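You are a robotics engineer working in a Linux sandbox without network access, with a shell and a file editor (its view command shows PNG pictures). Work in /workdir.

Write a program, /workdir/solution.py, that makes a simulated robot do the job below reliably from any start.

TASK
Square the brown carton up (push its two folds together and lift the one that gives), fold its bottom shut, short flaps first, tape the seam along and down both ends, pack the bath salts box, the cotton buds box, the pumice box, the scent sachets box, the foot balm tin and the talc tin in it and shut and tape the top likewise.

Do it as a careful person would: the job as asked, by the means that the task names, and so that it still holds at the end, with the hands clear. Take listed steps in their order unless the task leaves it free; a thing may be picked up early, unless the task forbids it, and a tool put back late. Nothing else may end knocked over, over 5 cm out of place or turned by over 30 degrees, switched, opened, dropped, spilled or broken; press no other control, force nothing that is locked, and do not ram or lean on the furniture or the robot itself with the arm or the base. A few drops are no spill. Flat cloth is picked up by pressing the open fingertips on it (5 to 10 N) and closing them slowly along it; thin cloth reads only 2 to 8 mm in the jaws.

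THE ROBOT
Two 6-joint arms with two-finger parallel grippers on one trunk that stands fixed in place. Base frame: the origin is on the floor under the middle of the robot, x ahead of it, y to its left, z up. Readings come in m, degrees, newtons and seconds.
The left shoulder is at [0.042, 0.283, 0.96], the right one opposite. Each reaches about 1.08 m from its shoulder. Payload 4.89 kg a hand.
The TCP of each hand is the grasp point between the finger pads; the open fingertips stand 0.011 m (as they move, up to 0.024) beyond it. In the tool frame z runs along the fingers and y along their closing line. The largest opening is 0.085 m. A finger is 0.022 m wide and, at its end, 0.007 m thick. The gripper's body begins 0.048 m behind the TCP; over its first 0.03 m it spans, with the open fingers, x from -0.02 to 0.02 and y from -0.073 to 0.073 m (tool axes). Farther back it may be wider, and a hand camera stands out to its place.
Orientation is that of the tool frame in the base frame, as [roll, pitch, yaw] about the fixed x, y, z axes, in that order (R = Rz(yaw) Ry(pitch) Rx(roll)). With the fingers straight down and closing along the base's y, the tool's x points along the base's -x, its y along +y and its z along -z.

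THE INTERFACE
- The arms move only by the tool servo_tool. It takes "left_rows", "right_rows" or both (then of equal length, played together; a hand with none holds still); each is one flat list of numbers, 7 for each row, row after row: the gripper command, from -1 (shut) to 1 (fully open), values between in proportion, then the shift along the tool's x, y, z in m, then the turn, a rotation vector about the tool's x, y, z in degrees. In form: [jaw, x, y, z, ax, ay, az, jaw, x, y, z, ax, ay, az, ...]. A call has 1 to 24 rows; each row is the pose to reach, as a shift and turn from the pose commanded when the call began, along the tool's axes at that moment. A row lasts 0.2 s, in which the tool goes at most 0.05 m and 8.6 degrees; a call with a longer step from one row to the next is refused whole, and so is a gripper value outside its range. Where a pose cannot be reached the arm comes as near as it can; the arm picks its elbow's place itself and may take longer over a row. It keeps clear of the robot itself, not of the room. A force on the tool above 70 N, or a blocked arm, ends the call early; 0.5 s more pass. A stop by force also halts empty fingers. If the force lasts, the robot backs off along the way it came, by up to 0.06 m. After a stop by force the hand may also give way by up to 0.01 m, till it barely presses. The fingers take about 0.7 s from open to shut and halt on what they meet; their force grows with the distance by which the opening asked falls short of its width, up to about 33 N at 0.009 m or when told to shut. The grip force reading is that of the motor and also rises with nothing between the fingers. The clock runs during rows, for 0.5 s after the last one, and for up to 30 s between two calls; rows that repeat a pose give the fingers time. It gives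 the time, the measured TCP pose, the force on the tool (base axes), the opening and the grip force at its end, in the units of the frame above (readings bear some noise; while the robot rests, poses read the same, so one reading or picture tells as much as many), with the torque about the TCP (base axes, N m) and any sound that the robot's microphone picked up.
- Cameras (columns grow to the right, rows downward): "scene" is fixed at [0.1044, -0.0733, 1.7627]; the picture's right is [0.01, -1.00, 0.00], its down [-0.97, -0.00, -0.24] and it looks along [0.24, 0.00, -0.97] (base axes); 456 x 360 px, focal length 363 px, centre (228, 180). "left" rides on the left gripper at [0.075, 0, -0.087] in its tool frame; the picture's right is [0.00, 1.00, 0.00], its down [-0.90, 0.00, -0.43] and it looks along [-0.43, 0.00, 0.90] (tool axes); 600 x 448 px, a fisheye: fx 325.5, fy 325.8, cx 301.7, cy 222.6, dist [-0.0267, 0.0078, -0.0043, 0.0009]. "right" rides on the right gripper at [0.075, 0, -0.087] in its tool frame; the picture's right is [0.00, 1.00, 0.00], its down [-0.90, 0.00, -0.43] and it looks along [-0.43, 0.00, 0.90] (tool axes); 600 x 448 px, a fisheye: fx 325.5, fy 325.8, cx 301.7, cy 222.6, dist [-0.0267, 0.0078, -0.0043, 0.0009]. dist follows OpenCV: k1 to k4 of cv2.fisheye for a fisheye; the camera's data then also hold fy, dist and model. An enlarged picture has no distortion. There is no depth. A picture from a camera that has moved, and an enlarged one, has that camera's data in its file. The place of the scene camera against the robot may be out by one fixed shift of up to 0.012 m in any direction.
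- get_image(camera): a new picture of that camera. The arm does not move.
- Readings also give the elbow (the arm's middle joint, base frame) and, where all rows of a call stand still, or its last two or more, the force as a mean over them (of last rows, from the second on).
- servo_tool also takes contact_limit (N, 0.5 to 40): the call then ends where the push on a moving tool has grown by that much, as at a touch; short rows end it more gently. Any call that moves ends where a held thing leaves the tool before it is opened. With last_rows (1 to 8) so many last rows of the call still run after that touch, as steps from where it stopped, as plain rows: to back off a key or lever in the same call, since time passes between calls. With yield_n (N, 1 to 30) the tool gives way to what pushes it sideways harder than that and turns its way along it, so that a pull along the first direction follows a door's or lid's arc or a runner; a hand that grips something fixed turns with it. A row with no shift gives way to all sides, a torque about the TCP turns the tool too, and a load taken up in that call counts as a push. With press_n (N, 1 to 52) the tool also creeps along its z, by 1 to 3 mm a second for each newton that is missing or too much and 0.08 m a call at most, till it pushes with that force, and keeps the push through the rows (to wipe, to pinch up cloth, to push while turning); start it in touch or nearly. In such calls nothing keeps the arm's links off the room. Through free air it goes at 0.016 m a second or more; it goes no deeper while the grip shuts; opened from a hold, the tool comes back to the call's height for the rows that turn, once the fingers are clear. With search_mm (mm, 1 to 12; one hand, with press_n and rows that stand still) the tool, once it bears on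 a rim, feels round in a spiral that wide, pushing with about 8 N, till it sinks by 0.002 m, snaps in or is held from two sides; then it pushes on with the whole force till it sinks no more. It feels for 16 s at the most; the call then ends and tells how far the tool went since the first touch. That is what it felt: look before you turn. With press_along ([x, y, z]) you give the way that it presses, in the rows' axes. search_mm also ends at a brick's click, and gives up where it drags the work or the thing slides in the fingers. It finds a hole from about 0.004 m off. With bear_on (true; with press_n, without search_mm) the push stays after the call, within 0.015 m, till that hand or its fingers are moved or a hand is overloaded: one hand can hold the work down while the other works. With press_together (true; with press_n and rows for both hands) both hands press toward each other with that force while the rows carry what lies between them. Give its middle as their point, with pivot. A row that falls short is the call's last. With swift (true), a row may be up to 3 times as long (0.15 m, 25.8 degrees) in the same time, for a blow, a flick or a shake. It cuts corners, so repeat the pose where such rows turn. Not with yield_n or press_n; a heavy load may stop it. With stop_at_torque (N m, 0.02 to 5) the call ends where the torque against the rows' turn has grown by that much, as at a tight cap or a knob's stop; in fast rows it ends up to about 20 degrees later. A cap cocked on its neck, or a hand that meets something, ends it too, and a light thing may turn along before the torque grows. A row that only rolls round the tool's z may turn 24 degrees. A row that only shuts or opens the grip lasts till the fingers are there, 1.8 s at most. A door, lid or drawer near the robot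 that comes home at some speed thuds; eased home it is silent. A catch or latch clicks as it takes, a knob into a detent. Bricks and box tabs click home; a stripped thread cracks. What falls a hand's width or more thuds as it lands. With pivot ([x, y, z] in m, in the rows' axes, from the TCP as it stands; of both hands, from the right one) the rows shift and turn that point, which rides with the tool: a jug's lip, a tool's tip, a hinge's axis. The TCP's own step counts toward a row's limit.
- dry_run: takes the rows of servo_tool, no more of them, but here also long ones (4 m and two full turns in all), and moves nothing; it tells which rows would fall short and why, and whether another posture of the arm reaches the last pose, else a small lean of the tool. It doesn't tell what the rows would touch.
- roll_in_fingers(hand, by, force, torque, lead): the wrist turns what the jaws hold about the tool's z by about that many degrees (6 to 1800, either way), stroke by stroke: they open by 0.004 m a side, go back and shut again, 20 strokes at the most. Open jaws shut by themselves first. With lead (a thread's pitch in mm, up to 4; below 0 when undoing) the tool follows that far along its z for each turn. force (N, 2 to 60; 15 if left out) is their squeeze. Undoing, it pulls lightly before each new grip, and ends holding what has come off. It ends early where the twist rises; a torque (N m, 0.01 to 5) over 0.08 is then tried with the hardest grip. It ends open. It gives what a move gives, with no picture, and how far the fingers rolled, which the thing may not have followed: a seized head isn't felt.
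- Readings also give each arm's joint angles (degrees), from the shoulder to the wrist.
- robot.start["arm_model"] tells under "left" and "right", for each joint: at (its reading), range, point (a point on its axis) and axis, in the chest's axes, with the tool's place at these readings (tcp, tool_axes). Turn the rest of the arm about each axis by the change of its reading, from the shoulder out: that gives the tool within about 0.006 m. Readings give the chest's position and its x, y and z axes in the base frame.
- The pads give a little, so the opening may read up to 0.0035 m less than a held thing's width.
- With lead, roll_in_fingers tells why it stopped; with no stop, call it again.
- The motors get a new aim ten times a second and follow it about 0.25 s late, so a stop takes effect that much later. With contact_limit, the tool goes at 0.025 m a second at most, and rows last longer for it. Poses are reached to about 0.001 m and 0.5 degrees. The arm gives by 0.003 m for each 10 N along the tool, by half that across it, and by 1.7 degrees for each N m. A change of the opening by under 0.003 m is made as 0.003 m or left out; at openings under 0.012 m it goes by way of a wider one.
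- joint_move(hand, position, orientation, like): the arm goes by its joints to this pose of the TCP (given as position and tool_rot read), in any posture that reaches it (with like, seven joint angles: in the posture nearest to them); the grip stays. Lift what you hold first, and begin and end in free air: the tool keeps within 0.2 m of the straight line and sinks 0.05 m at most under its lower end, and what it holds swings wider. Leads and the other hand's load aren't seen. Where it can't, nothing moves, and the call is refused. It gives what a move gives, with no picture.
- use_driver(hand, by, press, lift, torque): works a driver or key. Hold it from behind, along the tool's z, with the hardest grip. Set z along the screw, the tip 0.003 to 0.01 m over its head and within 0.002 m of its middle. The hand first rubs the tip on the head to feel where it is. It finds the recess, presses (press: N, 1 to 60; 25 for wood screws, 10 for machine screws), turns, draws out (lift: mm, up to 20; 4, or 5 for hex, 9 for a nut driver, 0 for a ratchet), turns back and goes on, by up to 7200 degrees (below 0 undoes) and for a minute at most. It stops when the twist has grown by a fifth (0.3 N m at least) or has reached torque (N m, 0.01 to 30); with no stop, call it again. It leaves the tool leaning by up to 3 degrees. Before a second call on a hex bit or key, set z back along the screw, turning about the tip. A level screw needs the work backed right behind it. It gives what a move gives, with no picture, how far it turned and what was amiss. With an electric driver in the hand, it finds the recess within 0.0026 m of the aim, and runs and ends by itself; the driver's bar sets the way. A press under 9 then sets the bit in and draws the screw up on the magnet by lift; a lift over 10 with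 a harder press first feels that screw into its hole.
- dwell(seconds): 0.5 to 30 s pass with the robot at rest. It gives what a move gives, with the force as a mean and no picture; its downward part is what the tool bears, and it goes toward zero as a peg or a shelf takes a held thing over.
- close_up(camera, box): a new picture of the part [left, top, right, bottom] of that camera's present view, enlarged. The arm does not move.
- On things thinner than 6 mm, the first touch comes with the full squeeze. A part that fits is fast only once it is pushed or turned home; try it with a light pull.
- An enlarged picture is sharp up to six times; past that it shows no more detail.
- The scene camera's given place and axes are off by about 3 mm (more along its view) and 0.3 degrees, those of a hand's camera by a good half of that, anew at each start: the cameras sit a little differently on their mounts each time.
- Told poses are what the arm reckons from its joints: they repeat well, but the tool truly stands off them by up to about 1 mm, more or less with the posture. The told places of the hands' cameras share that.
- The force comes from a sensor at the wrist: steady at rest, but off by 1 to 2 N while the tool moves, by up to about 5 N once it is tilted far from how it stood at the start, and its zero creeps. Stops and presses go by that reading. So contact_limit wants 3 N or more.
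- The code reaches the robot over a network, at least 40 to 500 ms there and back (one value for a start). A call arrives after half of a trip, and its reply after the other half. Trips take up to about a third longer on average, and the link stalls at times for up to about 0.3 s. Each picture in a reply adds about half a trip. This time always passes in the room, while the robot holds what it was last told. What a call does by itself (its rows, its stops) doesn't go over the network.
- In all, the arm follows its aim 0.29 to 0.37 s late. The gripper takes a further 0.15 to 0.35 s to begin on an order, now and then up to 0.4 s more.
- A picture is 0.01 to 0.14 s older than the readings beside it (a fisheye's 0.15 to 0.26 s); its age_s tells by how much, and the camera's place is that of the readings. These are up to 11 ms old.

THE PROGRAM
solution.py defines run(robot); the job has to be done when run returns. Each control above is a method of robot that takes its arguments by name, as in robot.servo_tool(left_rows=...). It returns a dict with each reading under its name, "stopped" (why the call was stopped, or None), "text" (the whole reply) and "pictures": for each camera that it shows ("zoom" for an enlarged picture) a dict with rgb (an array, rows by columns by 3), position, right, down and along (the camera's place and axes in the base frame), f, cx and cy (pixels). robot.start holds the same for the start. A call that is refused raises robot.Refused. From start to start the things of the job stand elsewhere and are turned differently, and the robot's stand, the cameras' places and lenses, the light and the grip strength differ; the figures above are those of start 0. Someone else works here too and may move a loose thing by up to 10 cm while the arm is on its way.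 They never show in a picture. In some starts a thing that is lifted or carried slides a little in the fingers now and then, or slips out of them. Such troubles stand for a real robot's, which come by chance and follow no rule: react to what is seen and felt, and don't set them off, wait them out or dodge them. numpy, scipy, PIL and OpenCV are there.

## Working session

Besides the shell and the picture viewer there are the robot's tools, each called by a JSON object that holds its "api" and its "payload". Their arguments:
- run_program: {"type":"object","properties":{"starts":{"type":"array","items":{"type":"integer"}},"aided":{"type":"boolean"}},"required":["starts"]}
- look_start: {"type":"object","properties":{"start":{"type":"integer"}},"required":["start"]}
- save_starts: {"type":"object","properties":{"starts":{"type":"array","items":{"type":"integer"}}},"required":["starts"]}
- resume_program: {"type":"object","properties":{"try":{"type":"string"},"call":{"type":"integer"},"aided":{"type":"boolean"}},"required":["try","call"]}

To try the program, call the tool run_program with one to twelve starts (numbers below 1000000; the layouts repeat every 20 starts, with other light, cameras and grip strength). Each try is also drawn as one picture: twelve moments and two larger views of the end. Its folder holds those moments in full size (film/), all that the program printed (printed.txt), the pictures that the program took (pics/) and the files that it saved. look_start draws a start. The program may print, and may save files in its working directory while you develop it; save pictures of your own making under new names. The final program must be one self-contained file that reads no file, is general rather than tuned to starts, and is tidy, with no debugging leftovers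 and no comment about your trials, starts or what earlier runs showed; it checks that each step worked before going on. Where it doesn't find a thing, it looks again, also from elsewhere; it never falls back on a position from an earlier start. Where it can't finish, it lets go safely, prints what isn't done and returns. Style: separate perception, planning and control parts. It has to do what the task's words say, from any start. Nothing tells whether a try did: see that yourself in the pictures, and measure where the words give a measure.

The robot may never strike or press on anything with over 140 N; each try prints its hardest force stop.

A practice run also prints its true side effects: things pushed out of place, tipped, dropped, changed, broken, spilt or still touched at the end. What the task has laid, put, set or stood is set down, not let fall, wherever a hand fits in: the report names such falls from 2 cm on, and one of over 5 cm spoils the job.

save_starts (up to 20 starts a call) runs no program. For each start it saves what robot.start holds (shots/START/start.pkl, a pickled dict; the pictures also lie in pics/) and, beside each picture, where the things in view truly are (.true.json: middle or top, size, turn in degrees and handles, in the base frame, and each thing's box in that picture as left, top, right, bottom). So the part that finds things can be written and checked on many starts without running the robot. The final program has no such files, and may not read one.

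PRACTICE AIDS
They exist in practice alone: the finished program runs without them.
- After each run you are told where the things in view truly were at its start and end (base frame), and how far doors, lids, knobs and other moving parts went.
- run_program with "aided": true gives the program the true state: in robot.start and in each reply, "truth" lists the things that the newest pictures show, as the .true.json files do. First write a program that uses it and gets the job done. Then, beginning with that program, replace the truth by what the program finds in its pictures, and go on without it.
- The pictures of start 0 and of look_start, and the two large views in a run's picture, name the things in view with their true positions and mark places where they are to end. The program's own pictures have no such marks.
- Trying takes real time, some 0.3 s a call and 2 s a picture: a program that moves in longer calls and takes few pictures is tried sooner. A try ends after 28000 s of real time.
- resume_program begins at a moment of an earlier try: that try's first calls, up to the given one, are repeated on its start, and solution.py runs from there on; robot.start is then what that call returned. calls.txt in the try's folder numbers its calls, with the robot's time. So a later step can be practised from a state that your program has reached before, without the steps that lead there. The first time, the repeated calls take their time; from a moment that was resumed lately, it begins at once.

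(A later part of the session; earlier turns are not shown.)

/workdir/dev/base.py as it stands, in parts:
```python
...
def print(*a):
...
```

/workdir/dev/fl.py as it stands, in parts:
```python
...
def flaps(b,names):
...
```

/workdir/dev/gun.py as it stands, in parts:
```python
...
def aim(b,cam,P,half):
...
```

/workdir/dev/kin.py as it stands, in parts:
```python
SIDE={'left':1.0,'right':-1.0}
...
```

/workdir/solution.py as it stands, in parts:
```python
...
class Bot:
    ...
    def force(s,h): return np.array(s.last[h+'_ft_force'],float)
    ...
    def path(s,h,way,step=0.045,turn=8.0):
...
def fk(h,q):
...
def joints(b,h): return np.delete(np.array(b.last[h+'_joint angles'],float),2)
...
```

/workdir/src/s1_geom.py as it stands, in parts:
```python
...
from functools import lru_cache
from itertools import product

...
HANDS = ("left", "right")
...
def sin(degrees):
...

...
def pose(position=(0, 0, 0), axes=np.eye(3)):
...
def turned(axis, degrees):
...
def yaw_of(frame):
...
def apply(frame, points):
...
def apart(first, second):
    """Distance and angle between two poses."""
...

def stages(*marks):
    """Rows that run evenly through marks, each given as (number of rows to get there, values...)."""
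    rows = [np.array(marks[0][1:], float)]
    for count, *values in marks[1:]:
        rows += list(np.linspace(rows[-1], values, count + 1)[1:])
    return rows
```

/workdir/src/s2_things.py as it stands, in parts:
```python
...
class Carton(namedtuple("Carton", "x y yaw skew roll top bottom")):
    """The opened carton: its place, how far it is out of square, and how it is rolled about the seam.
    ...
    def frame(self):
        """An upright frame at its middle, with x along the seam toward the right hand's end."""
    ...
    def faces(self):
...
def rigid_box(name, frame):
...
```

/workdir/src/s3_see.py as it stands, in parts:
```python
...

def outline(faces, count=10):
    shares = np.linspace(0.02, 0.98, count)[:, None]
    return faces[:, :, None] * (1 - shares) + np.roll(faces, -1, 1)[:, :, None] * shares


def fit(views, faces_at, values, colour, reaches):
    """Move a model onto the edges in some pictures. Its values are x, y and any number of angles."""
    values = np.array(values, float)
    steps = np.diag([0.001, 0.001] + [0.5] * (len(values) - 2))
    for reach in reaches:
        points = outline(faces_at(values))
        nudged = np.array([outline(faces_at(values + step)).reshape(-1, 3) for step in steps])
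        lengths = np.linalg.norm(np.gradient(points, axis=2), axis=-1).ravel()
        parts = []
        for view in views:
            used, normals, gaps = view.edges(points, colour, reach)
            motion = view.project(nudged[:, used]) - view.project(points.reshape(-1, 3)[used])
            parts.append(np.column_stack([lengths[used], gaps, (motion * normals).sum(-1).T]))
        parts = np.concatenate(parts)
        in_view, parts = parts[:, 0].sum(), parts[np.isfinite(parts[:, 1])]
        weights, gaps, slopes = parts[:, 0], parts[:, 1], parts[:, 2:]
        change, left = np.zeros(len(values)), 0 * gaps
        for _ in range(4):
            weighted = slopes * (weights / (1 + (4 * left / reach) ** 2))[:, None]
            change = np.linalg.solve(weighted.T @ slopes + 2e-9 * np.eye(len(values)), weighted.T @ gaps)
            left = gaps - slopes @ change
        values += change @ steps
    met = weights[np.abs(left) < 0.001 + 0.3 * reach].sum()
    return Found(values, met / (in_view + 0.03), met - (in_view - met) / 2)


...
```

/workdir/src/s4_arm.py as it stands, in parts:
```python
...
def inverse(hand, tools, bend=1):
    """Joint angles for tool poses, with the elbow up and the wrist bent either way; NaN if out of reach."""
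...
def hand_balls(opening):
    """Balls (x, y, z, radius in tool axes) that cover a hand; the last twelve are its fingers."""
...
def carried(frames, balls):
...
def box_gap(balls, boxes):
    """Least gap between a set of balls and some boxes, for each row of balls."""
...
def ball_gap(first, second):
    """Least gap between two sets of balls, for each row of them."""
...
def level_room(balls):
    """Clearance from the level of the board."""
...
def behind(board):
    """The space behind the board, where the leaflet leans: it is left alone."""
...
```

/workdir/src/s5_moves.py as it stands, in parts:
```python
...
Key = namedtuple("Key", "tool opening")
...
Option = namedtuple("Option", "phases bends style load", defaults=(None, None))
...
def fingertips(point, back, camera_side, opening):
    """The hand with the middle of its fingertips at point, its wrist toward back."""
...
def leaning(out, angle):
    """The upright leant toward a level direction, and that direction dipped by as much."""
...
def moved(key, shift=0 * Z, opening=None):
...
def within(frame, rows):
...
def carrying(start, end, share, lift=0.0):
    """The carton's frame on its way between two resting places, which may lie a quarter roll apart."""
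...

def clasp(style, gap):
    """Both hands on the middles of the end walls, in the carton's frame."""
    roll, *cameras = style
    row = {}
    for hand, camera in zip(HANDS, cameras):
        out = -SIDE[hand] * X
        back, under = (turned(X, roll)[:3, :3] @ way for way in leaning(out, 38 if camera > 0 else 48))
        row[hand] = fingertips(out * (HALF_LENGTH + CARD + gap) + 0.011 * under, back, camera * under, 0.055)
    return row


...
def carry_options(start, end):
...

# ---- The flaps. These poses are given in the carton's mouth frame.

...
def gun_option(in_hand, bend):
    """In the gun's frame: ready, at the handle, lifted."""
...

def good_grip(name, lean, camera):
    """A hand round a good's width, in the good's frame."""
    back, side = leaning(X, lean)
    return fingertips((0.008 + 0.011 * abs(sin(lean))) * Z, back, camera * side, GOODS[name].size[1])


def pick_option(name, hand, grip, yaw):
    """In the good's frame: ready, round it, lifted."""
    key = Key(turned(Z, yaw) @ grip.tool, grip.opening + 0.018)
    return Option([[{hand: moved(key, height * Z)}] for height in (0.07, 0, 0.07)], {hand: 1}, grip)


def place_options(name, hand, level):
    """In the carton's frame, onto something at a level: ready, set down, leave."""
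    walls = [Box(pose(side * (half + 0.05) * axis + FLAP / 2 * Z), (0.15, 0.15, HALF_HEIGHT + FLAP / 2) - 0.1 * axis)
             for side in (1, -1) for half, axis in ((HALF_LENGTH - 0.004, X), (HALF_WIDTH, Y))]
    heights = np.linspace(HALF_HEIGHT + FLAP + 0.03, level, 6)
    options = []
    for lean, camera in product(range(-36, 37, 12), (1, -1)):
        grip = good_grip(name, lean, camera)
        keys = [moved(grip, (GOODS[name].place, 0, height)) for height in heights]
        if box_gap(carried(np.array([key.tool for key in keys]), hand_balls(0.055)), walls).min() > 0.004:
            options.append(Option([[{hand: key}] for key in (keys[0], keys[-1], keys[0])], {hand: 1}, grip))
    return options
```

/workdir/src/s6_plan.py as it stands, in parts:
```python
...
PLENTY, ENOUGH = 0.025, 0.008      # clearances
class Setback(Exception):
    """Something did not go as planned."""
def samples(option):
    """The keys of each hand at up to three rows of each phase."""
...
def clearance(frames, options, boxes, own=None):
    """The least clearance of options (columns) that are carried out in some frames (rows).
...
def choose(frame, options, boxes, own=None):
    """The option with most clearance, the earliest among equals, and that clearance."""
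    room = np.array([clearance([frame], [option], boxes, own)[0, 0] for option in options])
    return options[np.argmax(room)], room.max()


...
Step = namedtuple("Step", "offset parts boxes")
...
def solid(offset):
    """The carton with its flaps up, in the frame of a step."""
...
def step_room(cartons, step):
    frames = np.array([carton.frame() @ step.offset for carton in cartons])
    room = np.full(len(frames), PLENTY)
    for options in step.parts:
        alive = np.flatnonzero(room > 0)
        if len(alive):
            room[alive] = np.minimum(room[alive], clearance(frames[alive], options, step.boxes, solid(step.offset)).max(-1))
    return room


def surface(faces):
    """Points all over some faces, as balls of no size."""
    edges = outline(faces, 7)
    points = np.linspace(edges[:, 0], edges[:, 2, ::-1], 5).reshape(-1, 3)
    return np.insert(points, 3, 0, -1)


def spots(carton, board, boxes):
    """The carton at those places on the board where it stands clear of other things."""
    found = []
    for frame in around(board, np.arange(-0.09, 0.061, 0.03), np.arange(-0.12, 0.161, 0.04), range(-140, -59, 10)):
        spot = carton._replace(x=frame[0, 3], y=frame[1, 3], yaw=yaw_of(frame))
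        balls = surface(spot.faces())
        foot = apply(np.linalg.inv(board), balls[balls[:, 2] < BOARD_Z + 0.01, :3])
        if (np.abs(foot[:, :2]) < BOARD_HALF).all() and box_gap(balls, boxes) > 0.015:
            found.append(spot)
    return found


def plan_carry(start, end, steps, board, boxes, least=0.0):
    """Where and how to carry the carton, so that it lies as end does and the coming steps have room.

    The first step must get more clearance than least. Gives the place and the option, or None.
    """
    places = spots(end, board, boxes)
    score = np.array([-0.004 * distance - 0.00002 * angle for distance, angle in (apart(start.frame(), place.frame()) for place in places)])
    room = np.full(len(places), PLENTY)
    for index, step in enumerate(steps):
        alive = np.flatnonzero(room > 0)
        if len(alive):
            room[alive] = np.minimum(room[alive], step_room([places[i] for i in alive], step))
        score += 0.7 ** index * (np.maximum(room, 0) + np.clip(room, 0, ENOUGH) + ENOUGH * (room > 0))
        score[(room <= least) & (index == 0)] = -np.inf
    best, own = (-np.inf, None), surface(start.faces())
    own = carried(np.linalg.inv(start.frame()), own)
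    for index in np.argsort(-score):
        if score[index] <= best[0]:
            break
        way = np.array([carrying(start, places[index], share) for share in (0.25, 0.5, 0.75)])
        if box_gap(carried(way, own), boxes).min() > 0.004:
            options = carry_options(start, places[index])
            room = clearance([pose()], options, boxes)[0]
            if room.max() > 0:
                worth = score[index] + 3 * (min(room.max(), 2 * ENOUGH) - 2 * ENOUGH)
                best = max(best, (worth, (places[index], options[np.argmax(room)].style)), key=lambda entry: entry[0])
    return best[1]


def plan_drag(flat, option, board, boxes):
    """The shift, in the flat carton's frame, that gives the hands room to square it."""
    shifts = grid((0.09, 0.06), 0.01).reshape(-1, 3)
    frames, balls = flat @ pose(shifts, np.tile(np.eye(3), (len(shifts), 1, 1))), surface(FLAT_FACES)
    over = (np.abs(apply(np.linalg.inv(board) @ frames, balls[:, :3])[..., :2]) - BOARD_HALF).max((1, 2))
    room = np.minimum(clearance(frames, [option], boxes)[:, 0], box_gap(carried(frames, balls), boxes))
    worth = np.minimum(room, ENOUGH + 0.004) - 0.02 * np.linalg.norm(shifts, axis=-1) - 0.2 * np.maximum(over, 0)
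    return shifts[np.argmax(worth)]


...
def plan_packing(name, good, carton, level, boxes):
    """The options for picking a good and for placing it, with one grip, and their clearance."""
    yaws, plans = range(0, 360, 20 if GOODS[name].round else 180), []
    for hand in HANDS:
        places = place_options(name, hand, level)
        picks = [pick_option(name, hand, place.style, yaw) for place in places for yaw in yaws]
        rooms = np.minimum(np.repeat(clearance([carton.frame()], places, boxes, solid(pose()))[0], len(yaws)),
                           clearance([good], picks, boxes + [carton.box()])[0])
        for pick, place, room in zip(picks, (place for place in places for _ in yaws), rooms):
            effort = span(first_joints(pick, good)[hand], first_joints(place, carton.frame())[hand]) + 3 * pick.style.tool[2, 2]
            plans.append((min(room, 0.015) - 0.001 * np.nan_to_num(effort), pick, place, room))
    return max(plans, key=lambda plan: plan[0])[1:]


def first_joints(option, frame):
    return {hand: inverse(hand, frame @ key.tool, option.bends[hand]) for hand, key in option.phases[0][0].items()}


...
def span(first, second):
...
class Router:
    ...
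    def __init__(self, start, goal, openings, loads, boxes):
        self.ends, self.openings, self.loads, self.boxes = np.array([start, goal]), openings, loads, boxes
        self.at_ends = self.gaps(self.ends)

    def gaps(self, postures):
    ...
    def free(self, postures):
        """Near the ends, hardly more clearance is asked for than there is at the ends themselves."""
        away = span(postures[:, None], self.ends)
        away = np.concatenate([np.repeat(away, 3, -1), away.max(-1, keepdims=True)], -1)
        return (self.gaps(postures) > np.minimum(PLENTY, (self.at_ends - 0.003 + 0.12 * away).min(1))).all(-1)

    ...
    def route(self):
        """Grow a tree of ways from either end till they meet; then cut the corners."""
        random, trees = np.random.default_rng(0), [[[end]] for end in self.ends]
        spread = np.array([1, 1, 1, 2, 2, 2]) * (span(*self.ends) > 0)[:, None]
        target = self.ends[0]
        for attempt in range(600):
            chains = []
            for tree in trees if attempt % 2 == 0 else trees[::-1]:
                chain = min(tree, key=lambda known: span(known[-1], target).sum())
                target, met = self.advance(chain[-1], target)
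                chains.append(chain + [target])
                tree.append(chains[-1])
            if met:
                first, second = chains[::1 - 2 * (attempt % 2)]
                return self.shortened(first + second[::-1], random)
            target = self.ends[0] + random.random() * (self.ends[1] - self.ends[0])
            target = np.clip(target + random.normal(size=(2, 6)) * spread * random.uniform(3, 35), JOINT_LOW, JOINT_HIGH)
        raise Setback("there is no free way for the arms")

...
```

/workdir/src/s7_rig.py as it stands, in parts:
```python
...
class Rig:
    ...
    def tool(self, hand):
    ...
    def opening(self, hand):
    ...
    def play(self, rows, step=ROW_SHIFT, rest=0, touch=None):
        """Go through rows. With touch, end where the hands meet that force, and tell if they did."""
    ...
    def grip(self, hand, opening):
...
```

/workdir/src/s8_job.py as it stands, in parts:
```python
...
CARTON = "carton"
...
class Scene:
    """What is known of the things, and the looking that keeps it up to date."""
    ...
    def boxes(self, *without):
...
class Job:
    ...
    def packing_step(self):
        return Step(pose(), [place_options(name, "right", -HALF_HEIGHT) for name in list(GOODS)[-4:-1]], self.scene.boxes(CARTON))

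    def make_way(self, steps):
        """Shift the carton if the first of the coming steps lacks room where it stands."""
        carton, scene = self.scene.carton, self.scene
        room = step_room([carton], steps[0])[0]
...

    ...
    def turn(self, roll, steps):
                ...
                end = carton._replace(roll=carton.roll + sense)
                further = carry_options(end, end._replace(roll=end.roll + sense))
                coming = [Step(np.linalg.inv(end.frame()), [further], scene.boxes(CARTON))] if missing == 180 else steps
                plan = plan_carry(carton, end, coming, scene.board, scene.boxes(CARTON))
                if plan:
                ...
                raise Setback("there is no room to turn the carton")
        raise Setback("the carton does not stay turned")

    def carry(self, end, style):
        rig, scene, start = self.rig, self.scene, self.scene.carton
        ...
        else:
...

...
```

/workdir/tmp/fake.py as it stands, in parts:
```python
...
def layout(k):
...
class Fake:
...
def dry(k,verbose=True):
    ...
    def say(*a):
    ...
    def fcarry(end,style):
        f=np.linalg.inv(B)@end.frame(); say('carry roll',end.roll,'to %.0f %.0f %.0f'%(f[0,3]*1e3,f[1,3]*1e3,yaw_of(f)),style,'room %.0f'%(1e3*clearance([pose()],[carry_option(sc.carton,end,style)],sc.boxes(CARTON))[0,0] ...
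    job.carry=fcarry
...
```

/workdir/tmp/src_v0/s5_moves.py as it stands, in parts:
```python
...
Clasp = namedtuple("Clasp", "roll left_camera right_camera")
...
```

```bash
cd /workdir && python3 - <<'EOF'
p='src/s6_plan.py'; s=open(p).read()
s=s.replace('''    room = np.full(len(frames), PLENTY)
    for options in step.parts:''','''    room = np.minimum(box_gap(np.array([surface(carton.faces()) for carton in cartons]), step.boxes), PLENTY)
    for options in step.parts:''')
open(p,'w').write(s)
p='src/s8_job.py'; s=open(p).read()
s=s.replace('''        return Step(pose(), [place_options(name, "right", -HALF_HEIGHT) for name in list(GOODS)[-4:-1]], self.scene.boxes(CARTON))
''','''        waiting = [name for name in GOODS if name not in self.packed]
        elbow_room = [Box(box.frame, box.half + (0.08, 0.08, 0)) for name in waiting for box in [rigid_box(name, self.scene.frames[name])]]
        stacks = {GOODS[name].place: place_options(name, "right", -HALF_HEIGHT) for name in waiting}
        return Step(pose(), list(stacks.values()), self.scene.boxes(CARTON) + elbow_room)
''')
open(p,'w').write(s)
p='tmp/fake.py'; s=open(p).read()
s=s.replace("yaw_of(f)),style,","yaw_of(f)),np.int32(style),")
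open(p,'w').write(s)
EOF
export OMP_NUM_THREADS=1 OPENBLAS_NUM_THREADS=1; (timeout 570 python3 tmp/fake.py 0 1 2 3 4 5 6 7 8 9 > tmp/f1.txt 2>&1 &  timeout 570 python3 tmp/fake.py 10 11 12 13 14 15 16 17 18 19 > tmp/f2.txt 2>&1; wait); cat tmp/f1.txt tmp/f2.txt | grep -v "room 2[0-9]\|room 1[0-9]" | cut -c1-170
```

```text
start 0
     24    0 drag [0.02 0.   0.  ]
     92   12 SETBACK Setback: there is no room to turn the carton ['<lambda>', 'turn']
Traceback (most recent call last):
  File "/workdir/src/s8_job.py", line 137, in attempt
    return step()
  File "/workdir/src/s8_job.py", line 116, in <lambda>
    ("turn its bottom up", lambda: self.turn(180, self.closing_steps())),
                                   ~~~~~~~~~^^^^^^^^^^^^^^^^^^^^^^^^^^^
  File "/workdir/src/s8_job.py", line 279, in turn
    raise Setback("there is no room to turn the carton")
Setback: there is no room to turn the carton

During handling of the above exception, another exception occurred:

Traceback (most recent call last):
  File "/workdir/tmp/fake.py", line 76, in <module>
    for k in sys.argv[1:]: print('start',k); dry(int(k))
                                             ~~~^^^^^^^^
  File "/workdir/tmp/fake.py", line 73, in dry
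    job.run(); plan_packing=pp
    ~~~~~~~^^
  File "/workdir/src/s8_job.py", line 124, in run
    trouble = self.attempt(step)
  File "/workdir/src/s8_job.py", line 140, in attempt
    self.get_clear()
    ~~~~~~~~~~~~~~^^
  File "/workdir/tmp/fake.py", line 71, in fgc
    def fgc(): say('SETBACK',traceback.format_exc().splitlines()[-1],[f.name for f in traceback.extract_tb(sys.exc_info()[2])][1:]); gc()
                                                                                                                                     ~~^^
  File "/workdir/src/s8_job.py", line 150, in get_clear
    rig.play([{hand: moved(key, 0.1 * Z if rig.loads[hand] is not None else 0.05 * (Z - key.tool[:3, 2]))
    ~~~~~~~~^^^^^^^^^^^^^^^^^^^^^^^^^^^^^^^^^^^^^^^^^^^^^^^^^^^^^^^^^^^^^^^^^^^^^^^^^^^^^^^^^^^^^^^^^^^^^
  File "/workdir/tmp/fake.py", line 46, in fplay
    play(rows,step,rest,touch); return touch==4
    ~~~~^^^^^^^^^^^^^^^^^^^^^^
  File "/workdir/src/s7_rig.py", line 64, in play
    waiting = self.paced(rows, step, rest)
  File "/workdir/src/s7_rig.py", line 55, in paced
    count = max(max(np.divide(apart(state[hand].tool, row[hand].tool), (step, ROW_TURN))) for hand in row)
ValueError: max() iterable argument is empty
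start 10
     51    8 carry roll -180 to -90 -80 -90 [45 -1  1] room 1
10 sim 648 s, 214 calls, cpu 26 s; gun lean 0 bend 1
start 11
     19    0 drag [0.03 0.   0.  ]
    344   24 pack bath salts box ['right'] room -3 lean 24
    344   24 SETBACK Setback: there is no room to take the bath salts box ['<lambda>', 'pack']
    351   24 pack bath salts box ['right'] room -3 lean 24
    351   24 SETBACK Setback: there is no room to take the bath salts box ['<lambda>', 'pack']
    357   24 pack bath salts box ['right'] room -3 lean 24
    357   24 SETBACK Setback: there is no room to take the bath salts box ['<lambda>', 'pack']
Stopped: there is no room to take the bath salts box. Not done: pack the bath salts box; pack the cotton buds box; pack the pumice box; pack the scent sachets box; pack t
11 sim 365 s, 118 calls, cpu 24 s; gun lean 0 bend -1
start 12
     28    1 drag [0.01 0.   0.  ]
     88   13 carry roll -180 to 0 40 -90 [30 -1  1] room 8
     88   20 SETBACK Setback: there is no free way for the arms ['<lambda>', 'turn', 'fcarry', 'carry', 'approach', 'travel', 'route']
Traceback (most recent call last):
  File "/workdir/src/s8_job.py", line 137, in attempt
    return step()
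  File "/workdir/src/s8_job.py", line 116, in <lambda>
    ("turn its bottom up", lambda: self.turn(180, self.closing_steps())),
                                   ~~~~~~~~~^^^^^^^^^^^^^^^^^^^^^^^^^^^
  File "/workdir/src/s8_job.py", line 276, in turn
    self.carry(*plan)
    ~~~~~~~~~~^^^^^^^
  File "/workdir/tmp/fake.py", line 56, in fcarry
    f=np.linalg.inv(B)@end.frame(); say('carry roll',end.roll,'to %.0f %.0f %.0f'%(f[0,3]*1e3,f[1,3]*1e3,yaw_of(f)),np.int32(style),'room %.0f'%(1e3*clearance([pose()],[c
                                                                                                                                                                          
  File "/workdir/src/s8_job.py", line 285, in carry
    rig.play(self.approach(carry_option(start, end, style), pose())[1], step=0.02, rest=2)
             ~~~~~~~~~~~~~^^^^^^^^^^^^^^^^^^^^^^^^^^^^^^^^^^^^^^^^^
  File "/workdir/src/s8_job.py", line 168, in approach
    self.rig.travel({**dict.fromkeys(HANDS, PARKED), **first_joints(option, frame)}, self.scene.boxes(), openings)
    ~~~~~~~~~~~~~~~^^^^^^^^^^^^^^^^^^^^^^^^^^^^^^^^^^^^^^^^^^^^^^^^^^^^^^^^^^^^^^^^^^^^^^^^^^^^^^^^^^^^^^^^^^^^^^^
  File "/workdir/src/s7_rig.py", line 101, in travel
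    path = Router(start, goal, widths, self.loads, boxes).route()
  File "/workdir/src/s6_plan.py", line 234, in route
    raise Setback("there is no free way for the arms")
Setback: there is no free way for the arms

During handling of the above exception, another exception occurred:

Traceback (most recent call last):
  File "/workdir/tmp/fake.py", line 76, in <module>
    for k in sys.argv[1:]: print('start',k); dry(int(k))
                                             ~~~^^^^^^^^
  File "/workdir/tmp/fake.py", line 73, in dry
    job.run(); plan_packing=pp
    ~~~~~~~^^
  File "/workdir/src/s8_job.py", line 124, in run
    trouble = self.attempt(step)
  File "/workdir/src/s8_job.py", line 140, in attempt
    self.get_clear()
    ~~~~~~~~~~~~~~^^
  File "/workdir/tmp/fake.py", line 71, in fgc
    def fgc(): say('SETBACK',traceback.format_exc().splitlines()[-1],[f.name for f in traceback.extract_tb(sys.exc_info()[2])][1:]); gc()
                                                                                                                                     ~~^^
  File "/workdir/src/s8_job.py", line 150, in get_clear
    rig.play([{hand: moved(key, 0.1 * Z if rig.loads[hand] is not None else 0.05 * (Z - key.tool[:3, 2]))
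    ~~~~~~~~^^^^^^^^^^^^^^^^^^^^^^^^^^^^^^^^^^^^^^^^^^^^^^^^^^^^^^^^^^^^^^^^^^^^^^^^^^^^^^^^^^^^^^^^^^^^^
  File "/workdir/tmp/fake.py", line 46, in fplay
    play(rows,step,rest,touch); return touch==4
    ~~~~^^^^^^^^^^^^^^^^^^^^^^
  File "/workdir/src/s7_rig.py", line 64, in play
    waiting = self.paced(rows, step, rest)
  File "/workdir/src/s7_rig.py", line 55, in paced
    count = max(max(np.divide(apart(state[hand].tool, row[hand].tool), (step, ROW_TURN))) for hand in row)
ValueError: max() iterable argument is empty
```

```bash
cd /workdir && cat > tmp/why.py <<'EOF'
exec(open('tmp/fake.py').read().split("if __name__")[0])
def why(frame,option,boxes,own=None):
    K=samples(option); res=[]; n=len(next(iter(K.values()))); prev={}
    for r in range(n):
        A={}
        for h in K:
            q=inverse(h,frame@K[h][r].tool,option.bends[h]); a=A[h]=Arm(h,q[None],K[h][r].opening,option.load if h=='left' else None); t=h[0]
            if not np.isfinite(q).all(): res.append((-0.18,r,t+':reach')); continue
            s=np.minimum(q-JOINT_LOW,JOINT_HIGH-q); res.append((s.min()*0.002,r,t+':j%d=%.0f'%(s.argmin()+1,q[s.argmin()]))); res.append((0.002*(abs(q[4])-LEAST_SWING),r,t+':swing'))
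            if h in prev: res.append((0.002*(140-np.abs(q-prev[h]).max()),r,t+':leap'))
            prev[h]=q
            res+=[(ball_gap(a.end,a.links[:,:35])[0]+LINK_MARGIN,r,t+':hand-arm'),(ball_gap(a.links[:,35:],a.links[:,:13])[0],r,t+':wrist-arm'),(box_gap(a.balls[:,17:],TRUNK)[0],r,t+':trunk'),(level_room(a.body)[0],r,t+':level')]
            for i,b in enumerate(boxes): res.append((box_gap(a.balls[:,17:],[b])[0],r,t+':box%d'%i))
            if own: res.append((box_gap(a.links[:,17:],[Box(frame@own.frame,own.half)])[0],r,t+':own'))
        if len(A)>1: res.append((ball_gap(A['left'].balls,A['right'].balls)[0],r,'mutual'))
    res.sort(); out={}
    for v,r,t in res:
        if v<0.02 and t[:4] not in out and len(out)<3: out[t[:4]]='%s@%d %.0f'%(t,r,v*1e3)
    return ', '.join(out.values()) or 'ok'
def boxes_of(B,fr,*wo): return behind(B)+[rigid_box(n,f) for n,f in fr.items() if n not in wo]
EOF
cat > tmp/d1.py <<'EOF'
exec(open('tmp/why.py').read())
for k in (0,12,10,7):
    B,fr=layout(k); flat=fr[FLAT]@pose((0.015,0,0)); m=apply(flat,[0.047*X])[0]; c=Carton(*m[:2],yaw_of(flat)+180,22,-90,(0,0),(0,0)); bx=boxes_of(B,fr,FLAT)
    print(k)
    for o in carry_options(c,c._replace(roll=-180)): print('  ',np.int32(o.style),why(pose(),o,bx))
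for k,n in ((11,'bath salts box'),):
    B,fr=layout(k); print({a:np.round(f[:2,3],3) for a,f in fr.items()})
    for lean,cam,yaw in product((-24,0,24),(1,-1),(0,180)): print(lean,cam,yaw,why(fr[n],pick_option(n,'right',good_grip(n,lean,cam),yaw),boxes_of(B,fr,FLAT,n)))
EOF
python3 tmp/d1.py
```

```text
0
   [45  1  1] l:wrist-arm@2 -72, l:j3=174@2 -27, l:box2@1 1
   [45  1 -1] l:wrist-arm@2 -72, l:j3=174@2 -27, l:box2@1 1
   [45 -1  1] l:wrist-arm@2 -26, l:j3=167@2 -13, l:box2@1 -7
   [45 -1 -1] l:wrist-arm@2 -26, l:j3=167@2 -13, l:box2@1 -7
   [30  1  1] l:wrist-arm@2 -13, l:j3=165@2 -9, l:box2@1 12
   [30  1 -1] l:wrist-arm@2 -13, l:j3=165@2 -9, l:box2@1 12
   [30 -1  1] l:j3=161@2 -1, l:box2@1 4, l:wrist-arm@2 15
   [30 -1 -1] l:j3=161@2 -1, l:box2@1 4, l:wrist-arm@2 15
   [60  1  1] l:leap@4 -302, l:reach@2 -180, l:wrist-arm@1 -94
   [60  1 -1] l:leap@4 -302, l:reach@2 -180, l:wrist-arm@1 -94
   [60 -1  1] l:wrist-arm@2 -51, r:trunk@1 -29, l:j3=170@2 -21
   [60 -1 -1] l:wrist-arm@2 -51, l:j3=170@2 -21, l:box2@1 -20
12
   [45  1  1] l:leap@4 -335, l:wrist-arm@2 -24, l:j3=167@2 -14
   [45  1 -1] l:leap@4 -335, l:wrist-arm@2 -24, l:j3=167@2 -14
   [45 -1  1] l:box2@1 -7, l:j3=160@2 1, r:trunk@1 20
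   [45 -1 -1] l:box2@1 -7, l:j3=160@2 1, r:trunk@1 11
   [30  1  1] l:j6=-174@0 -4, l:j3=161@2 -2, l:wrist-arm@2 14
   [30  1 -1] l:j6=-174@0 -4, l:j3=161@2 -2, l:wrist-arm@2 14
   [30 -1  1] l:j3=155@2 9, l:box2@1 10
   [30 -1 -1] l:j3=155@2 9, l:box2@1 10
   [60  1  1] l:leap@4 -303, l:wrist-arm@2 -46, r:trunk@1 -34
   [60  1 -1] l:leap@4 -303, l:wrist-arm@2 -46, l:j3=170@2 -21
   [60 -1  1] r:trunk@1 -34, l:box2@1 -20, l:j3=162@2 -3
   [60 -1 -1] l:box2@1 -20, r:box7@1 -17, r:trunk@1 -15
10
   [45  1  1] l:reach@5 -180, l:j6=-177@0 -9, l:box2@1 1
   [45  1 -1] r:leap@5 -394, l:reach@5 -180, l:j6=-177@0 -9
   [45 -1  1] l:reach@5 -180, l:box2@1 -7
   [45 -1 -1] r:leap@5 -394, l:reach@5 -180, l:box2@1 -7
   [30  1  1] l:reach@4 -180, r:box0@6 -8, l:j6=-166@0 12
   [30  1 -1] r:leap@5 -384, l:reach@4 -180, r:box0@6 -18
   [30 -1  1] l:reach@4 -180, r:box0@6 -8, l:box2@1 6
   [30 -1 -1] r:leap@5 -384, l:reach@4 -180, r:box0@6 -18
   [60  1  1] l:leap@4 -374, l:reach@5 -180, l:box2@1 -13
   [60  1 -1] r:leap@7 -436, l:leap@4 -374, l:reach@5 -180
   [60 -1  1] l:reach@5 -180, l:box2@1 -20, r:box8@1 0
   [60 -1 -1] r:leap@7 -436, l:reach@5 -180, r:box8@2 -32
7
   [45  1  1] l:reach@0 -180, l:j6=-174@1 -4, l:box2@1 2
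   [45  1 -1] r:leap@5 -392, l:reach@0 -180, r:j6=-177@8 -10
   [45 -1  1] l:reach@0 -180
   [45 -1 -1] r:leap@5 -392, l:reach@0 -180, r:j6=-177@8 -10
   [30  1  1] l:reach@0 -180, r:box0@6 -2, l:j3=12@3 1
   [30  1 -1] r:leap@5 -383, l:reach@0 -180, r:box0@6 -12
   [30 -1  1] l:reach@0 -180, r:box0@6 -2
   [30 -1 -1] r:leap@5 -383, l:reach@0 -180, r:box0@6 -12
   [60  1  1] l:reach@4 -180, l:box2@1 -13, l:j6=177@2 -9
   [60  1 -1] l:reach@4 -180, r:box8@2 -24, l:box2@1 -13
   [60 -1  1] l:reach@0 -180, r:box8@1 -3
   [60 -1 -1] l:reach@0 -180, r:box8@2 -24, r:j6=178@5 -12
{'flat carton': array([0.489, 0.163]), 'tape gun': array([0.503, 0.514]), 'bath salts box': array([ 0.611, -0.182]), 'cotton buds box': array([ 0.642, -0.088]), 'pumice box': array([ 0.544, -0.204]), 'scent sachets box': array([ 0.51 , -0.075]), 'foot balm tin': array([ 0.439, -0.196]), 'talc tin': array([ 0.415, -0.046])}
-24 1 0 r:box4@1 -4
-24 1 180 r:box4@1 -3
-24 -1 0 r:box4@1 -4
-24 -1 180 r:box4@1 -3
0 1 0 r:box4@1 -4
0 1 180 r:box4@1 -4
0 -1 0 r:box4@1 -4
0 -1 180 r:box4@1 -4
24 1 0 r:box4@1 -3
24 1 180 r:box4@1 -4
24 -1 0 r:box4@1 -3
24 -1 180 r:box4@1 -4
```

```bash
cd /workdir && python3 - <<'EOF'
p='src/s5_moves.py'; s=open(p).read()
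a=s.index('def clasp(style, gap):'); b=s.index('# ---- The flaps.')
s=s[:a]+'''Clasp = namedtuple("Clasp", "roll lean camera bend")


def clasp(hand, style, gap):
    """A hand's fingertips on the middle of its end wall, in the carton's frame."""
    out = -SIDE[hand] * X
    back, under = (turned(X, style.roll)[:3, :3] @ way for way in leaning(out, style.lean))
    return fingertips(out * (HALF_LENGTH + CARD + gap) + 0.011 * under, back, style.camera * under, 0.055)


def carry_option(start, end, styles, squeeze=0.0025, count=2):
    """In the base frame: ready, beside, clasp, carry in a number of rows, set down, leave."""
    def at(share, gap, lift=0.0):
        return within(carrying(start, end, share, lift), [{hand: clasp(hand, style, gap) for hand, style in styles.items()}])

    carry = [at(share, -squeeze, 0.006)[0] for share in np.linspace(0, 1, count + 1)]
    return Option([at(0, 0.035, 0.05), at(0, 0.03), at(0, -squeeze), carry, at(1, -squeeze), at(1, 0.03) + at(1, 0.035, 0.05)],
                  {hand: style.bend for hand, style in styles.items()}, styles)


def carry_options(start, end, hand):
    """The ways in which one hand can take its part in carrying."""
    rolls = (start.roll - end.roll) / 2 + np.array([0, -15, 15, -30, 30, -45, 45])
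    walls = carried(np.linalg.inv(start.frame()), surface(start.faces()))
    styles = [Clasp(roll, lean, camera, bend) for bend in (1, -1) for roll in rolls
              for lean, camera in ((38, 1), (48, -1), (28, 1), (55, 1), (65, -1))
              if ball_gap(carried(clasp(hand, Clasp(roll, lean, camera, bend), 0).tool, hand_balls(0.055)[:-12]), walls) > 0.006]
    return [carry_option(start, end, {hand: style}) for style in styles]


'''+s[b:]
a=s.index('def good_grip('); b=s.index('def place_options(')
s=s[:a]+'''def good_grip(name, lean, camera):
    """A hand round a good's width, in the good's frame."""
    _, width, height = GOODS[name].size
    back, side = leaning(X, lean)
    return fingertips((height - 0.022 + 0.007 * abs(sin(lean))) * Z, back, camera * side, width)


def pick_option(hand, grip, yaw, spare):
    """In the good's frame, with the fingers wider than it by spare: ready, round it, lifted."""
    key = Key(turned(Z, yaw) @ grip.tool, grip.opening + spare)
    return Option([[{hand: moved(key, height * Z)}] for height in (0.07, 0, 0.07)], {hand: 1}, grip)


'''+s[b:]
open(p,'w').write(s)

p='src/s6_plan.py'; s=open(p).read()
a=s.index('def surface(faces):'); b=s.index('def spots(')
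surf=s[a:b]; s=s[:a]+s[b:]
a=s.index('    best, own = (-np.inf'); b=s.index('def plan_drag(')
s=s[:a]+'''    best, plan, walls = -np.inf, None, carried(np.linalg.inv(start.frame()), surface(start.faces()))
    for index in np.argsort(-score)[:40]:
        if score[index] <= best:
            break
        way = np.array([carrying(start, places[index], share) for share in (0.25, 0.5, 0.75)])
        if box_gap(carried(way, walls), boxes).min() > 0.004:
            styles, room = plan_clasp(start, places[index], boxes)
            worth = score[index] + 4 * min(room - 1.5 * ENOUGH, 0)
            if room > 0 and worth > best:
                best, plan = worth, (places[index], styles)
    return plan


def plan_clasp(start, end, boxes):
    styles = {}
    for hand in HANDS:
        option, room = choose(pose(), carry_options(start, end, hand), boxes)
        styles.update(option.style)
        if room <= 0:
            return styles, room
    return styles, clearance([pose()], [carry_option(start, end, styles)], boxes)[0, 0]


'''+s[b:]
s=s.replace('''    """The option with most clearance, the earliest among equals, and that clearance."""
    room = np.array([clearance([frame], [option], boxes, own)[0, 0] for option in options])
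    return options[np.argmax(room)], room.max()''','''    """The first option with ample clearance, or else that with the most, and its clearance."""
    room = np.concatenate([clearance([frame], list(alike), boxes, own)[0] for _, alike in groupby(options, lambda o: set(o.bends))])
    best = np.argmax(np.minimum(room, 2 * ENOUGH))
    return options[best], room[best]''')
a=s.index('    yaws, plans = range(0, 360, 20'); b=s.index('def first_joints(')
s=s[:a]+'''    ways, plans = list(product(range(0, 360, 20 if GOODS[name].round else 180), (0.02, 0.014, 0.009))), []
    for hand in HANDS:
        places = place_options(name, hand, level)
        for place, place_room in zip(places, clearance([carton.frame()], places, boxes, solid(pose()))[0]):
            picks = [pick_option(hand, place.style, *way) for way in ways]
            for pick, (_, spare), room in zip(picks, ways, clearance([good], picks, boxes + [carton.box()])[0]):
                effort = span(first_joints(pick, good)[hand], first_joints(place, carton.frame())[hand]) + 3 * pick.style.tool[2, 2]
                room = min(room, place_room, spare / 2)
                plans.append((room - 0.001 * np.nan_to_num(effort), pick, place, room))
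    return max(plans, key=lambda plan: plan[0])[1:]


'''+s[b:]
s=s.replace("self.at_ends = self.gaps(self.ends)","self.at_ends, self.wanted = self.gaps(self.ends), PLENTY")
s=s.replace("np.minimum(PLENTY, (self.at_ends - 0.003 + 0.12 * away).min(1))","np.minimum(self.wanted, (self.at_ends - 0.003 + 5 * self.wanted * away).min(1))")
s=s.replace('''        for attempt in range(600):
            chains = []
''','''        for attempt in range(1500):
            self.wanted, chains = np.interp(attempt, (100, 600), (PLENTY, ENOUGH)), []
''')
open(p,'w').write(s)
p='src/s3_see.py'; s=open(p).read()
a=s.index('def outline('); b=s.index('def fit(')
outl=s[a:b]; s=s[:a]+s[b:]; open(p,'w').write(s)
p='src/s1_geom.py'; s=open(p).read()
s=s.replace('def stages(',outl.replace('def outline(faces, count=10):\n','def outline(faces, count=10):\n    """Points along the edges of some four-sided faces."""\n')+surf+'def stages(').replace('import product','import groupby, product')
open(p,'w').write(s)
p='src/s8_job.py'; s=open(p).read()
s=s.replace('''further = carry_options(end, end._replace(roll=end.roll + sense))
                coming = [Step(np.linalg.inv(end.frame()), [further], scene.boxes(CARTON))] if missing == 180 else steps
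                plan = plan_carry(carton, end, coming, scene.board, scene.boxes(CARTON))''','''plan = plan_carry(carton, end, [self.turning_step(end, sense)] if missing == 180 else steps, scene.board, scene.boxes(CARTON))''')
s=s.replace('''    def make_way(''','''    def turning_step(self, carton, sense):
        parts = [carry_options(carton, carton._replace(roll=carton.roll + sense), hand) for hand in HANDS]
        return Step(np.linalg.inv(carton.frame()), parts, self.scene.boxes(CARTON))

    def make_way(''')
s=s.replace('''            else:
                raise Setback("there is no room to turn the carton")
''','''            else:
                self.make_way([self.turning_step(carton, sense)])
''').replace('"the carton does not stay turned"','"there is no room to turn the carton, or it does not stay turned"')
s=s.replace('''            rig.play([{hand: moved(key, 0.1 * Z if rig.loads[hand] is not None else 0.05 * (Z - key.tool[:3, 2]))
                       for hand, key in rig.aim.items() if key.tool[2, 3] < BOARD_Z + 0.35}], step=0.015, rest=2)''','''            rig.play([{hand: moved(key, (key.tool[2, 3] < BOARD_Z + 0.25) * (0.1 * Z if rig.loads[hand] is not None else 0.05 * (Z - key.tool[:3, 2])))
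                       for hand, key in rig.aim.items()}], step=0.015, rest=2)''')
s=s.replace("def carry(self, end, style):","def carry(self, end, styles):").replace("carry_option(start, end, style","carry_option(start, end, styles")
open(p,'w').write(s)
p='tmp/fake.py'; s=open(p).read()
s=s.replace("np.int32(style),","np.int32(list(style.values())).tolist(),")
open(p,'w').write(s)
EOF
cat > fk.sh <<'EOF'
#!/bin/bash
export OMP_NUM_THREADS=1 OPENBLAS_NUM_THREADS=1
timeout 570 python3 tmp/fake.py $1 > tmp/f1.txt 2>&1 &  timeout 570 python3 tmp/fake.py $2 > tmp/f2.txt 2>&1; wait
cat tmp/f1.txt tmp/f2.txt | grep -v "room 2[0-9]\|room 1[0-9]\|^  File\|^    [a-z~^]\| drag \[" | cut -c1-170 | head -${3:-100}
EOF
chmod +x fk.sh; ./fk.sh "0 1 2 3 4 5 6 7 8 9" "10 11 12 13 14 15 16 17 18 19"
```

```text
start 0
    342   44 SETBACK Setback: there is no room to turn the carton, or it does not stay turned ['<lambda>', 'turn']
    346   75 SETBACK Setback: there is no room to turn the carton, or it does not stay turned ['<lambda>', 'turn']
    351  109 SETBACK Setback: there is no room to turn the carton, or it does not stay turned ['<lambda>', 'turn']
Stopped: there is no room to turn the carton, or it does not stay turned. Not done: turn the carton upright; pack the bath salts box; pack the cotton buds box; pack the p
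0 sim 358 s, 116 calls, cpu 109 s; gun lean 0 bend -1
start 1
    332   35 carry roll 0 to 60 40 -90 [[-30, 28, 1, 1], [-45, 38, 1, 1]] room 1
1 sim 740 s, 244 calls, cpu 43 s; gun lean 0 bend -1
start 2
2 sim 663 s, 218 calls, cpu 26 s; gun lean 0 bend 1
start 3
     91    1 square room 2 0 {'left': 1, 'right': 1}
    231   10 <genexpr> room 9 [2] {'left': -1, 'right': 1}
    231   10 <genexpr> room 7 [12] {'left': -1, 'right': 1}
    355   20 carry roll 270 to -60 0 -100 [[-15, 48, -1, 1], [-45, 38, 1, 1]] room 4
    377   27 carry roll 360 to 0 80 -70 [[-75, 48, -1, 1], [-45, 38, 1, 1]] room 4
3 sim 807 s, 263 calls, cpu 34 s; gun lean 0 bend -1
start 4
    395   29 pack pumice box ['right'] room -11 lean 36
    395   29 SETBACK Setback: there is no room to take the pumice box ['<lambda>', 'pack']
    403   29 pack pumice box ['right'] room -11 lean 36
    403   29 SETBACK Setback: there is no room to take the pumice box ['<lambda>', 'pack']
    409   29 pack pumice box ['right'] room -11 lean 36
    409   29 SETBACK Setback: there is no room to take the pumice box ['<lambda>', 'pack']
Stopped: there is no room to take the pumice box. Not done: pack the pumice box; pack the scent sachets box; pack the foot balm tin; pack the talc tin; fold the top's sho
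4 sim 417 s, 136 calls, cpu 29 s; gun lean 0 bend -1
start 5
    342   32 carry roll 0 to 30 0 -100 [[-30, 28, 1, 1], [-45, 38, 1, 1]] room 7
    433   33 pack pumice box ['right'] room 4 lean 36
    467   33 pack scent sachets box ['right'] room 4 lean -24
5 sim 777 s, 253 calls, cpu 40 s; gun lean 0 bend -1
start 6
    380   18 pack pumice box ['left'] room 1 lean 36
6 sim 694 s, 231 calls, cpu 25 s; gun lean 0 bend 1
start 7
     78    4 carry roll -180 to -30 -120 -60 [[60, 28, 1, 1], [90, 38, 1, -1]] room 4
    198    9 <genexpr> room -6 [40] {'left': -1, 'right': 1}
    198    9 SETBACK Setback: the arms have no room ['tape', '<genexpr>', 'fpo', 'pick_option']
    202   10 <genexpr> room -6 [40] {'left': -1, 'right': 1}
    202   10 SETBACK Setback: the arms have no room ['tape', '<genexpr>', 'fpo', 'pick_option']
    207   10 <genexpr> room -6 [40] {'left': -1, 'right': 1}
    207   10 SETBACK Setback: the arms have no room ['tape', '<genexpr>', 'fpo', 'pick_option']
Stopped: the arms have no room. Not done: tape the bottom; turn the carton upright; pack the bath salts box; pack the cotton buds box; pack the pumice box; pack the scent
7 sim 216 s, 67 calls, cpu 10 s; gun lean 24 bend 1
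start 8
    287   20 carry roll -90 to -60 -40 -110 [[-30, 48, -1, 1], [-45, 38, 1, 1]] room 6
    308   27 carry roll 0 to 60 40 -90 [[-45, 28, 1, 1], [-45, 38, 1, 1]] room 9
8 sim 711 s, 236 calls, cpu 34 s; gun lean 0 bend -1
start 9
    196   11 <genexpr> room 5 [0] {'left': -1, 'right': 1}
    330   22 carry roll -90 to -60 -40 -110 [[-15, 48, -1, 1], [-45, 38, 1, 1]] room 4
    351   29 carry roll 0 to 60 40 -90 [[-45, 28, 1, 1], [-45, 38, 1, 1]] room 9
    378   29 pack bath salts box ['right'] room 3 lean 12
9 sim 748 s, 243 calls, cpu 35 s; gun lean 0 bend -1
start 10
10 sim 653 s, 218 calls, cpu 25 s; gun lean 0 bend 1
start 11
    358   28 pack bath salts box ['right'] room 1 lean 24
11 sim 762 s, 247 calls, cpu 36 s; gun lean 0 bend -1
start 12
    334   23 carry roll -90 to -30 -40 -110 [[-15, 48, -1, 1], [-45, 38, 1, 1]] room 4
    355   31 carry roll 0 to 30 0 -110 [[-45, 28, 1, 1], [-45, 28, 1, 1]] room 8
    419   32 pack cotton buds box ['right'] room 6 lean -12
12 sim 788 s, 252 calls, cpu 39 s; gun lean 0 bend -1
start 13
     79   14 carry roll -180 to -30 80 -90 [[15, 48, -1, 1], [30, 48, -1, 1]] room 9
    321   28 carry roll -90 to 0 -40 -110 [[-15, 48, -1, 1], [-45, 28, 1, 1]] room 4
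    343   50 SETBACK Setback: there is no room to turn the carton, or it does not stay turned ['<lambda>', 'turn']
    348   78 SETBACK Setback: there is no room to turn the carton, or it does not stay turned ['<lambda>', 'turn']
    352  105 SETBACK Setback: there is no room to turn the carton, or it does not stay turned ['<lambda>', 'turn']
Stopped: there is no room to turn the carton, or it does not stay turned. Not done: turn the carton upright; pack the bath salts box; pack the cotton buds box; pack the p
13 sim 363 s, 116 calls, cpu 106 s; gun lean 0 bend -1
start 14
14 sim 651 s, 216 calls, cpu 25 s; gun lean 0 bend 1
start 15
15 sim 670 s, 224 calls, cpu 35 s; gun lean 0 bend 1
start 16
16 sim 764 s, 244 calls, cpu 33 s; gun lean 0 bend -1
start 17
    312   38 SETBACK Setback: there is no room to turn the carton, or it does not stay turned ['<lambda>', 'turn']
    317   66 SETBACK Setback: there is no room to turn the carton, or it does not stay turned ['<lambda>', 'turn']
    321   92 SETBACK Setback: there is no room to turn the carton, or it does not stay turned ['<lambda>', 'turn']
Stopped: there is no room to turn the carton, or it does not stay turned. Not done: turn the carton upright; pack the bath salts box; pack the cotton buds box; pack the p
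17 sim 329 s, 108 calls, cpu 92 s; gun lean 0 bend -1
start 18
18 sim 683 s, 228 calls, cpu 28 s; gun lean 0 bend 1
start 19
    370   33 carry roll 0 to 30 40 -110 [[-45, 28, 1, 1], [-45, 28, 1, 1]] room 1
19 sim 782 s, 252 calls, cpu 37 s; gun lean 0 bend -1
```

```bash
cd /workdir
cat > dev/wrap.py <<'EOF'


# ---- development wrapper
import pickle, base64, sys, time, traceback, json
np.set_printoptions(precision=1, suppress=True, linewidth=200)
_log = open("log.txt", "w")
_job = None
def log(*a):
    _log.write("%d %.0f " % (Spy.calls, Spy.time) + " ".join(str(x) for x in a) + "\n"); _log.flush()
def mm(v): return np.round(np.asarray(v) * 1e3, 1)
class Spy:
    calls, time, truth, last = 0, 0, {}, None
    def __init__(s, robot): s.robot, s.start, s.Refused = robot, robot.start, robot.Refused
    def __getattr__(s, name):
        def call(**kw):
            r = getattr(s.robot, name)(**kw); Spy.calls += 1; Spy.time = r.get("time_s", Spy.time); Spy.last = r
            for t in r.get("truth") or []: Spy.truth[t["name"]] = dict(t, call=Spy.calls)
            for l in r["text"].split("\n"):
                if not l.startswith(("left_", "right_", "time_s", "chest", "left joints", "right joints", "stops so far", "taken", "hardest press", "heard: rip")) or "snap" in l: log("  MSG", l[:230])
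            return r
        return call
def caller():
    return "/".join(f.name for f in traceback.extract_stack()[:-2] if f.name not in ("run", "attempt", "<lambda>", "<module>", "_attempt", "_w", "<genexpr>"))[-45:]
_play = Rig.play
def play(self, rows, step=ROW_SHIFT, rest=0, touch=None):
    try: return _play(self, rows, step, rest, touch)
    finally:
        c = caller()
        if "follow" not in c:
            log(c, *["%s z%.0f e%.1f F%s T%s o%.1f g%.0f" % (h[0], self.tool(h)[2, 3] * 1e3, apart(self.tool(h), self.aim[h].tool)[0] * 1e3, self.force(h), np.round(np.array(self.reading[h + "_wrist_torque"]) * 10, 1), self.opening(h) * 1e3, self.reading[h + "_grasp_force"]) for h in HANDS if any(h in r for r in rows)])
Rig.play = play
_follow = Rig.follow
def follow(self, path, openings):
    ok = _follow(self, path, openings)
    cross = [h for i, h in enumerate(HANDS) if path[:, i, 4].min() * path[:, i, 4].max() < 0]
    if cross or not ok: log("  route", "ok" if ok else "OFF", "crossing", cross, np.array([self.joints(h) for h in HANDS]).ravel() - path[-1].ravel())
    return ok
Rig.follow = follow
_view = Rig.view
def view(self, camera, board):
    v = _view(self, camera, board); sc = _job.scene
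    pickle.dump(dict(picture=Spy.last["pictures"][camera], balls=np.concatenate([self.arm(h).balls[0] for h in HANDS]), board=board, truth=Spy.last.get("truth"), who=caller(),
                     carton=tuple(sc.carton) if sc.carton else None, frames=dict(sc.frames), packed=list(_job.packed)), open("v%04d.pkl" % Spy.calls, "wb"))
    return v
Rig.view = view
def true_carton():
    T = {k: v for k, v in Spy.truth.items() if v["call"] >= Spy.calls - 1}; g = lambda n: np.array(T["brown carton" + n]["centre"]) if "brown carton" + n in T else None
    s = ""
    for a, b in ((" left wall", " right wall"), ("", " back wall")):
        if g(a) is not None and g(b) is not None: d = g(a) - g(b); s += " c%s dir %.1f" % (mm((g(a) + g(b)) / 2), np.degrees(np.arctan2(d[1], d[0])))
    return s + " " + " ".join("%s=%.0f" % ("".join({"back": "k", "bottom": "B"}.get(w, w[0]) for w in k.split()[2:]), v["now"]) for k, v in sorted(T.items()) if "now" in v and k.startswith("brown"))
def described(name, frame):
    t = Spy.truth.get("red tape gun" if name == GUN else name)
    s = "%s %s %.1f" % (name, mm(frame[:2, 3]), yaw_of(frame))
    return s + (" err %s %.1f" % (mm(frame[:2, 3] - t["centre"][:2]), (yaw_of(frame) - t["yaw"] + 90) % 180 - 90) if t else "")
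def spy_on(name, say):
    inner = globals()[name]
    def _w(*a, **k):
        t0 = time.process_time(); r = inner(*a, **k); s = say(r, *a)
        if s: log(name, s, "(%.1fs)" % (time.process_time() - t0))
        return r
    globals()[name] = _w
spy_on("find_carton", lambda r, v, c, *a: "sup %.2f merit %.2f %s yaw %.1f skew %.1f roll %d %s %s moved %s | %s" % (r.support, r.merit, mm(r.thing[:2]), r.thing.yaw, r.thing.skew, c.roll, np.int32(c.top), np.int32(c.bottom), mm(np.subtract(r.thing[:2], c[:2])), true_carton()))
spy_on("search", lambda r, v, b, n: "sup %.2f %s" % (r.support, described(n, r.thing)))
spy_on("plan_carry", lambda r, *a: "None" if not r else "%s %.0f roll %d %s" % (mm(r[0][:2]), r[0].yaw, r[0].roll, np.int32(list(r[1].values())).tolist()))
spy_on("plan_packing", lambda r, n, *a: "%s %s room %.0f lean %.0f" % (n, list(r[0].bends), r[2] * 1e3, np.degrees(np.arcsin(-r[0].style.tool[0, 2]))))
_near = Scene.near
def near(self, name, views):
    r = _near(self, name, views); log("near sup %.2f" % r.support, described(name, r.thing)); return r
Scene.near = near
_clear = Job.get_clear
def get_clear(self):
    log("SETBACK", traceback.format_exc().splitlines()[-1], [f.name for f in traceback.extract_tb(sys.exc_info()[2])][1:])
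    if HALT: raise SystemExit
    _clear(self)
Job.get_clear = get_clear
_attempt = Job.attempt
def attempt(self, step, n=[-1]):
    n[0] += 1; sc = self.scene
    if n[0] < FIRST: return None
    if n[0] == FIRST and STATE:
        sc.board, sc.frames, c, self.gun_home, g, self.packed, Spy.calls = pickle.loads(base64.b64decode(STATE))
        sc.carton = Carton(*c) if c else None
        self.gun_grip = gun_option(*g)
    if self.gun_grip: pickle.dump((sc.board, sc.frames, tuple(sc.carton) if sc.carton else None, self.gun_home, (self.gun_grip.style, self.gun_grip.bends["left"]), self.packed, Spy.calls), open("state%d.pkl" % n[0], "wb"))
    log("=== STEP", n[0])
    if n[0] > LAST: raise SystemExit
    return _attempt(self, step)
Job.attempt = attempt
def run(robot):
    global _job
    _job = Job(Spy(robot))
    try: _job.run()
    except SystemExit: log("halted")
    except Exception: log(traceback.format_exc()); raise
EOF
cat > build.py <<'EOF'
#!/usr/bin/env python3
"""build.py final | build.py [from=RUN:STEP] [last=N] [halt=0/1] [extra=file]"""
import sys,glob,base64,pickle,py_compile
src=''.join(open(f).read() for f in sorted(glob.glob('src/s[1-8]_*.py')))
if sys.argv[1:]!=['final']:
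    a=dict(x.split('=') for x in sys.argv[1:]); state=None; first=0
    if 'from' in a:
        run,first=a['from'].split(':'); d,=glob.glob('runs/%03d_*'%int(run)) if '_' not in run else ['runs/'+run]
        raw=open(f'{d}/state{first}.pkl','rb').read(); state=base64.b64encode(raw).decode(); print('resume',d,'call',pickle.loads(raw)[-1])
    src+='\nFIRST, LAST, HALT, STATE = %s, %s, %s, %r\n'%(first,a.get('last',99),a.get('halt',0),state)+open('dev/wrap.py').read()
    if 'extra' in a: src+=open(a['extra']).read()
open('solution.py','w').write(src); py_compile.compile('solution.py')
EOF
chmod +x build.py; ./build.py halt=1; wc solution.py
```

```text
 1824 10984 91813 solution.py
```

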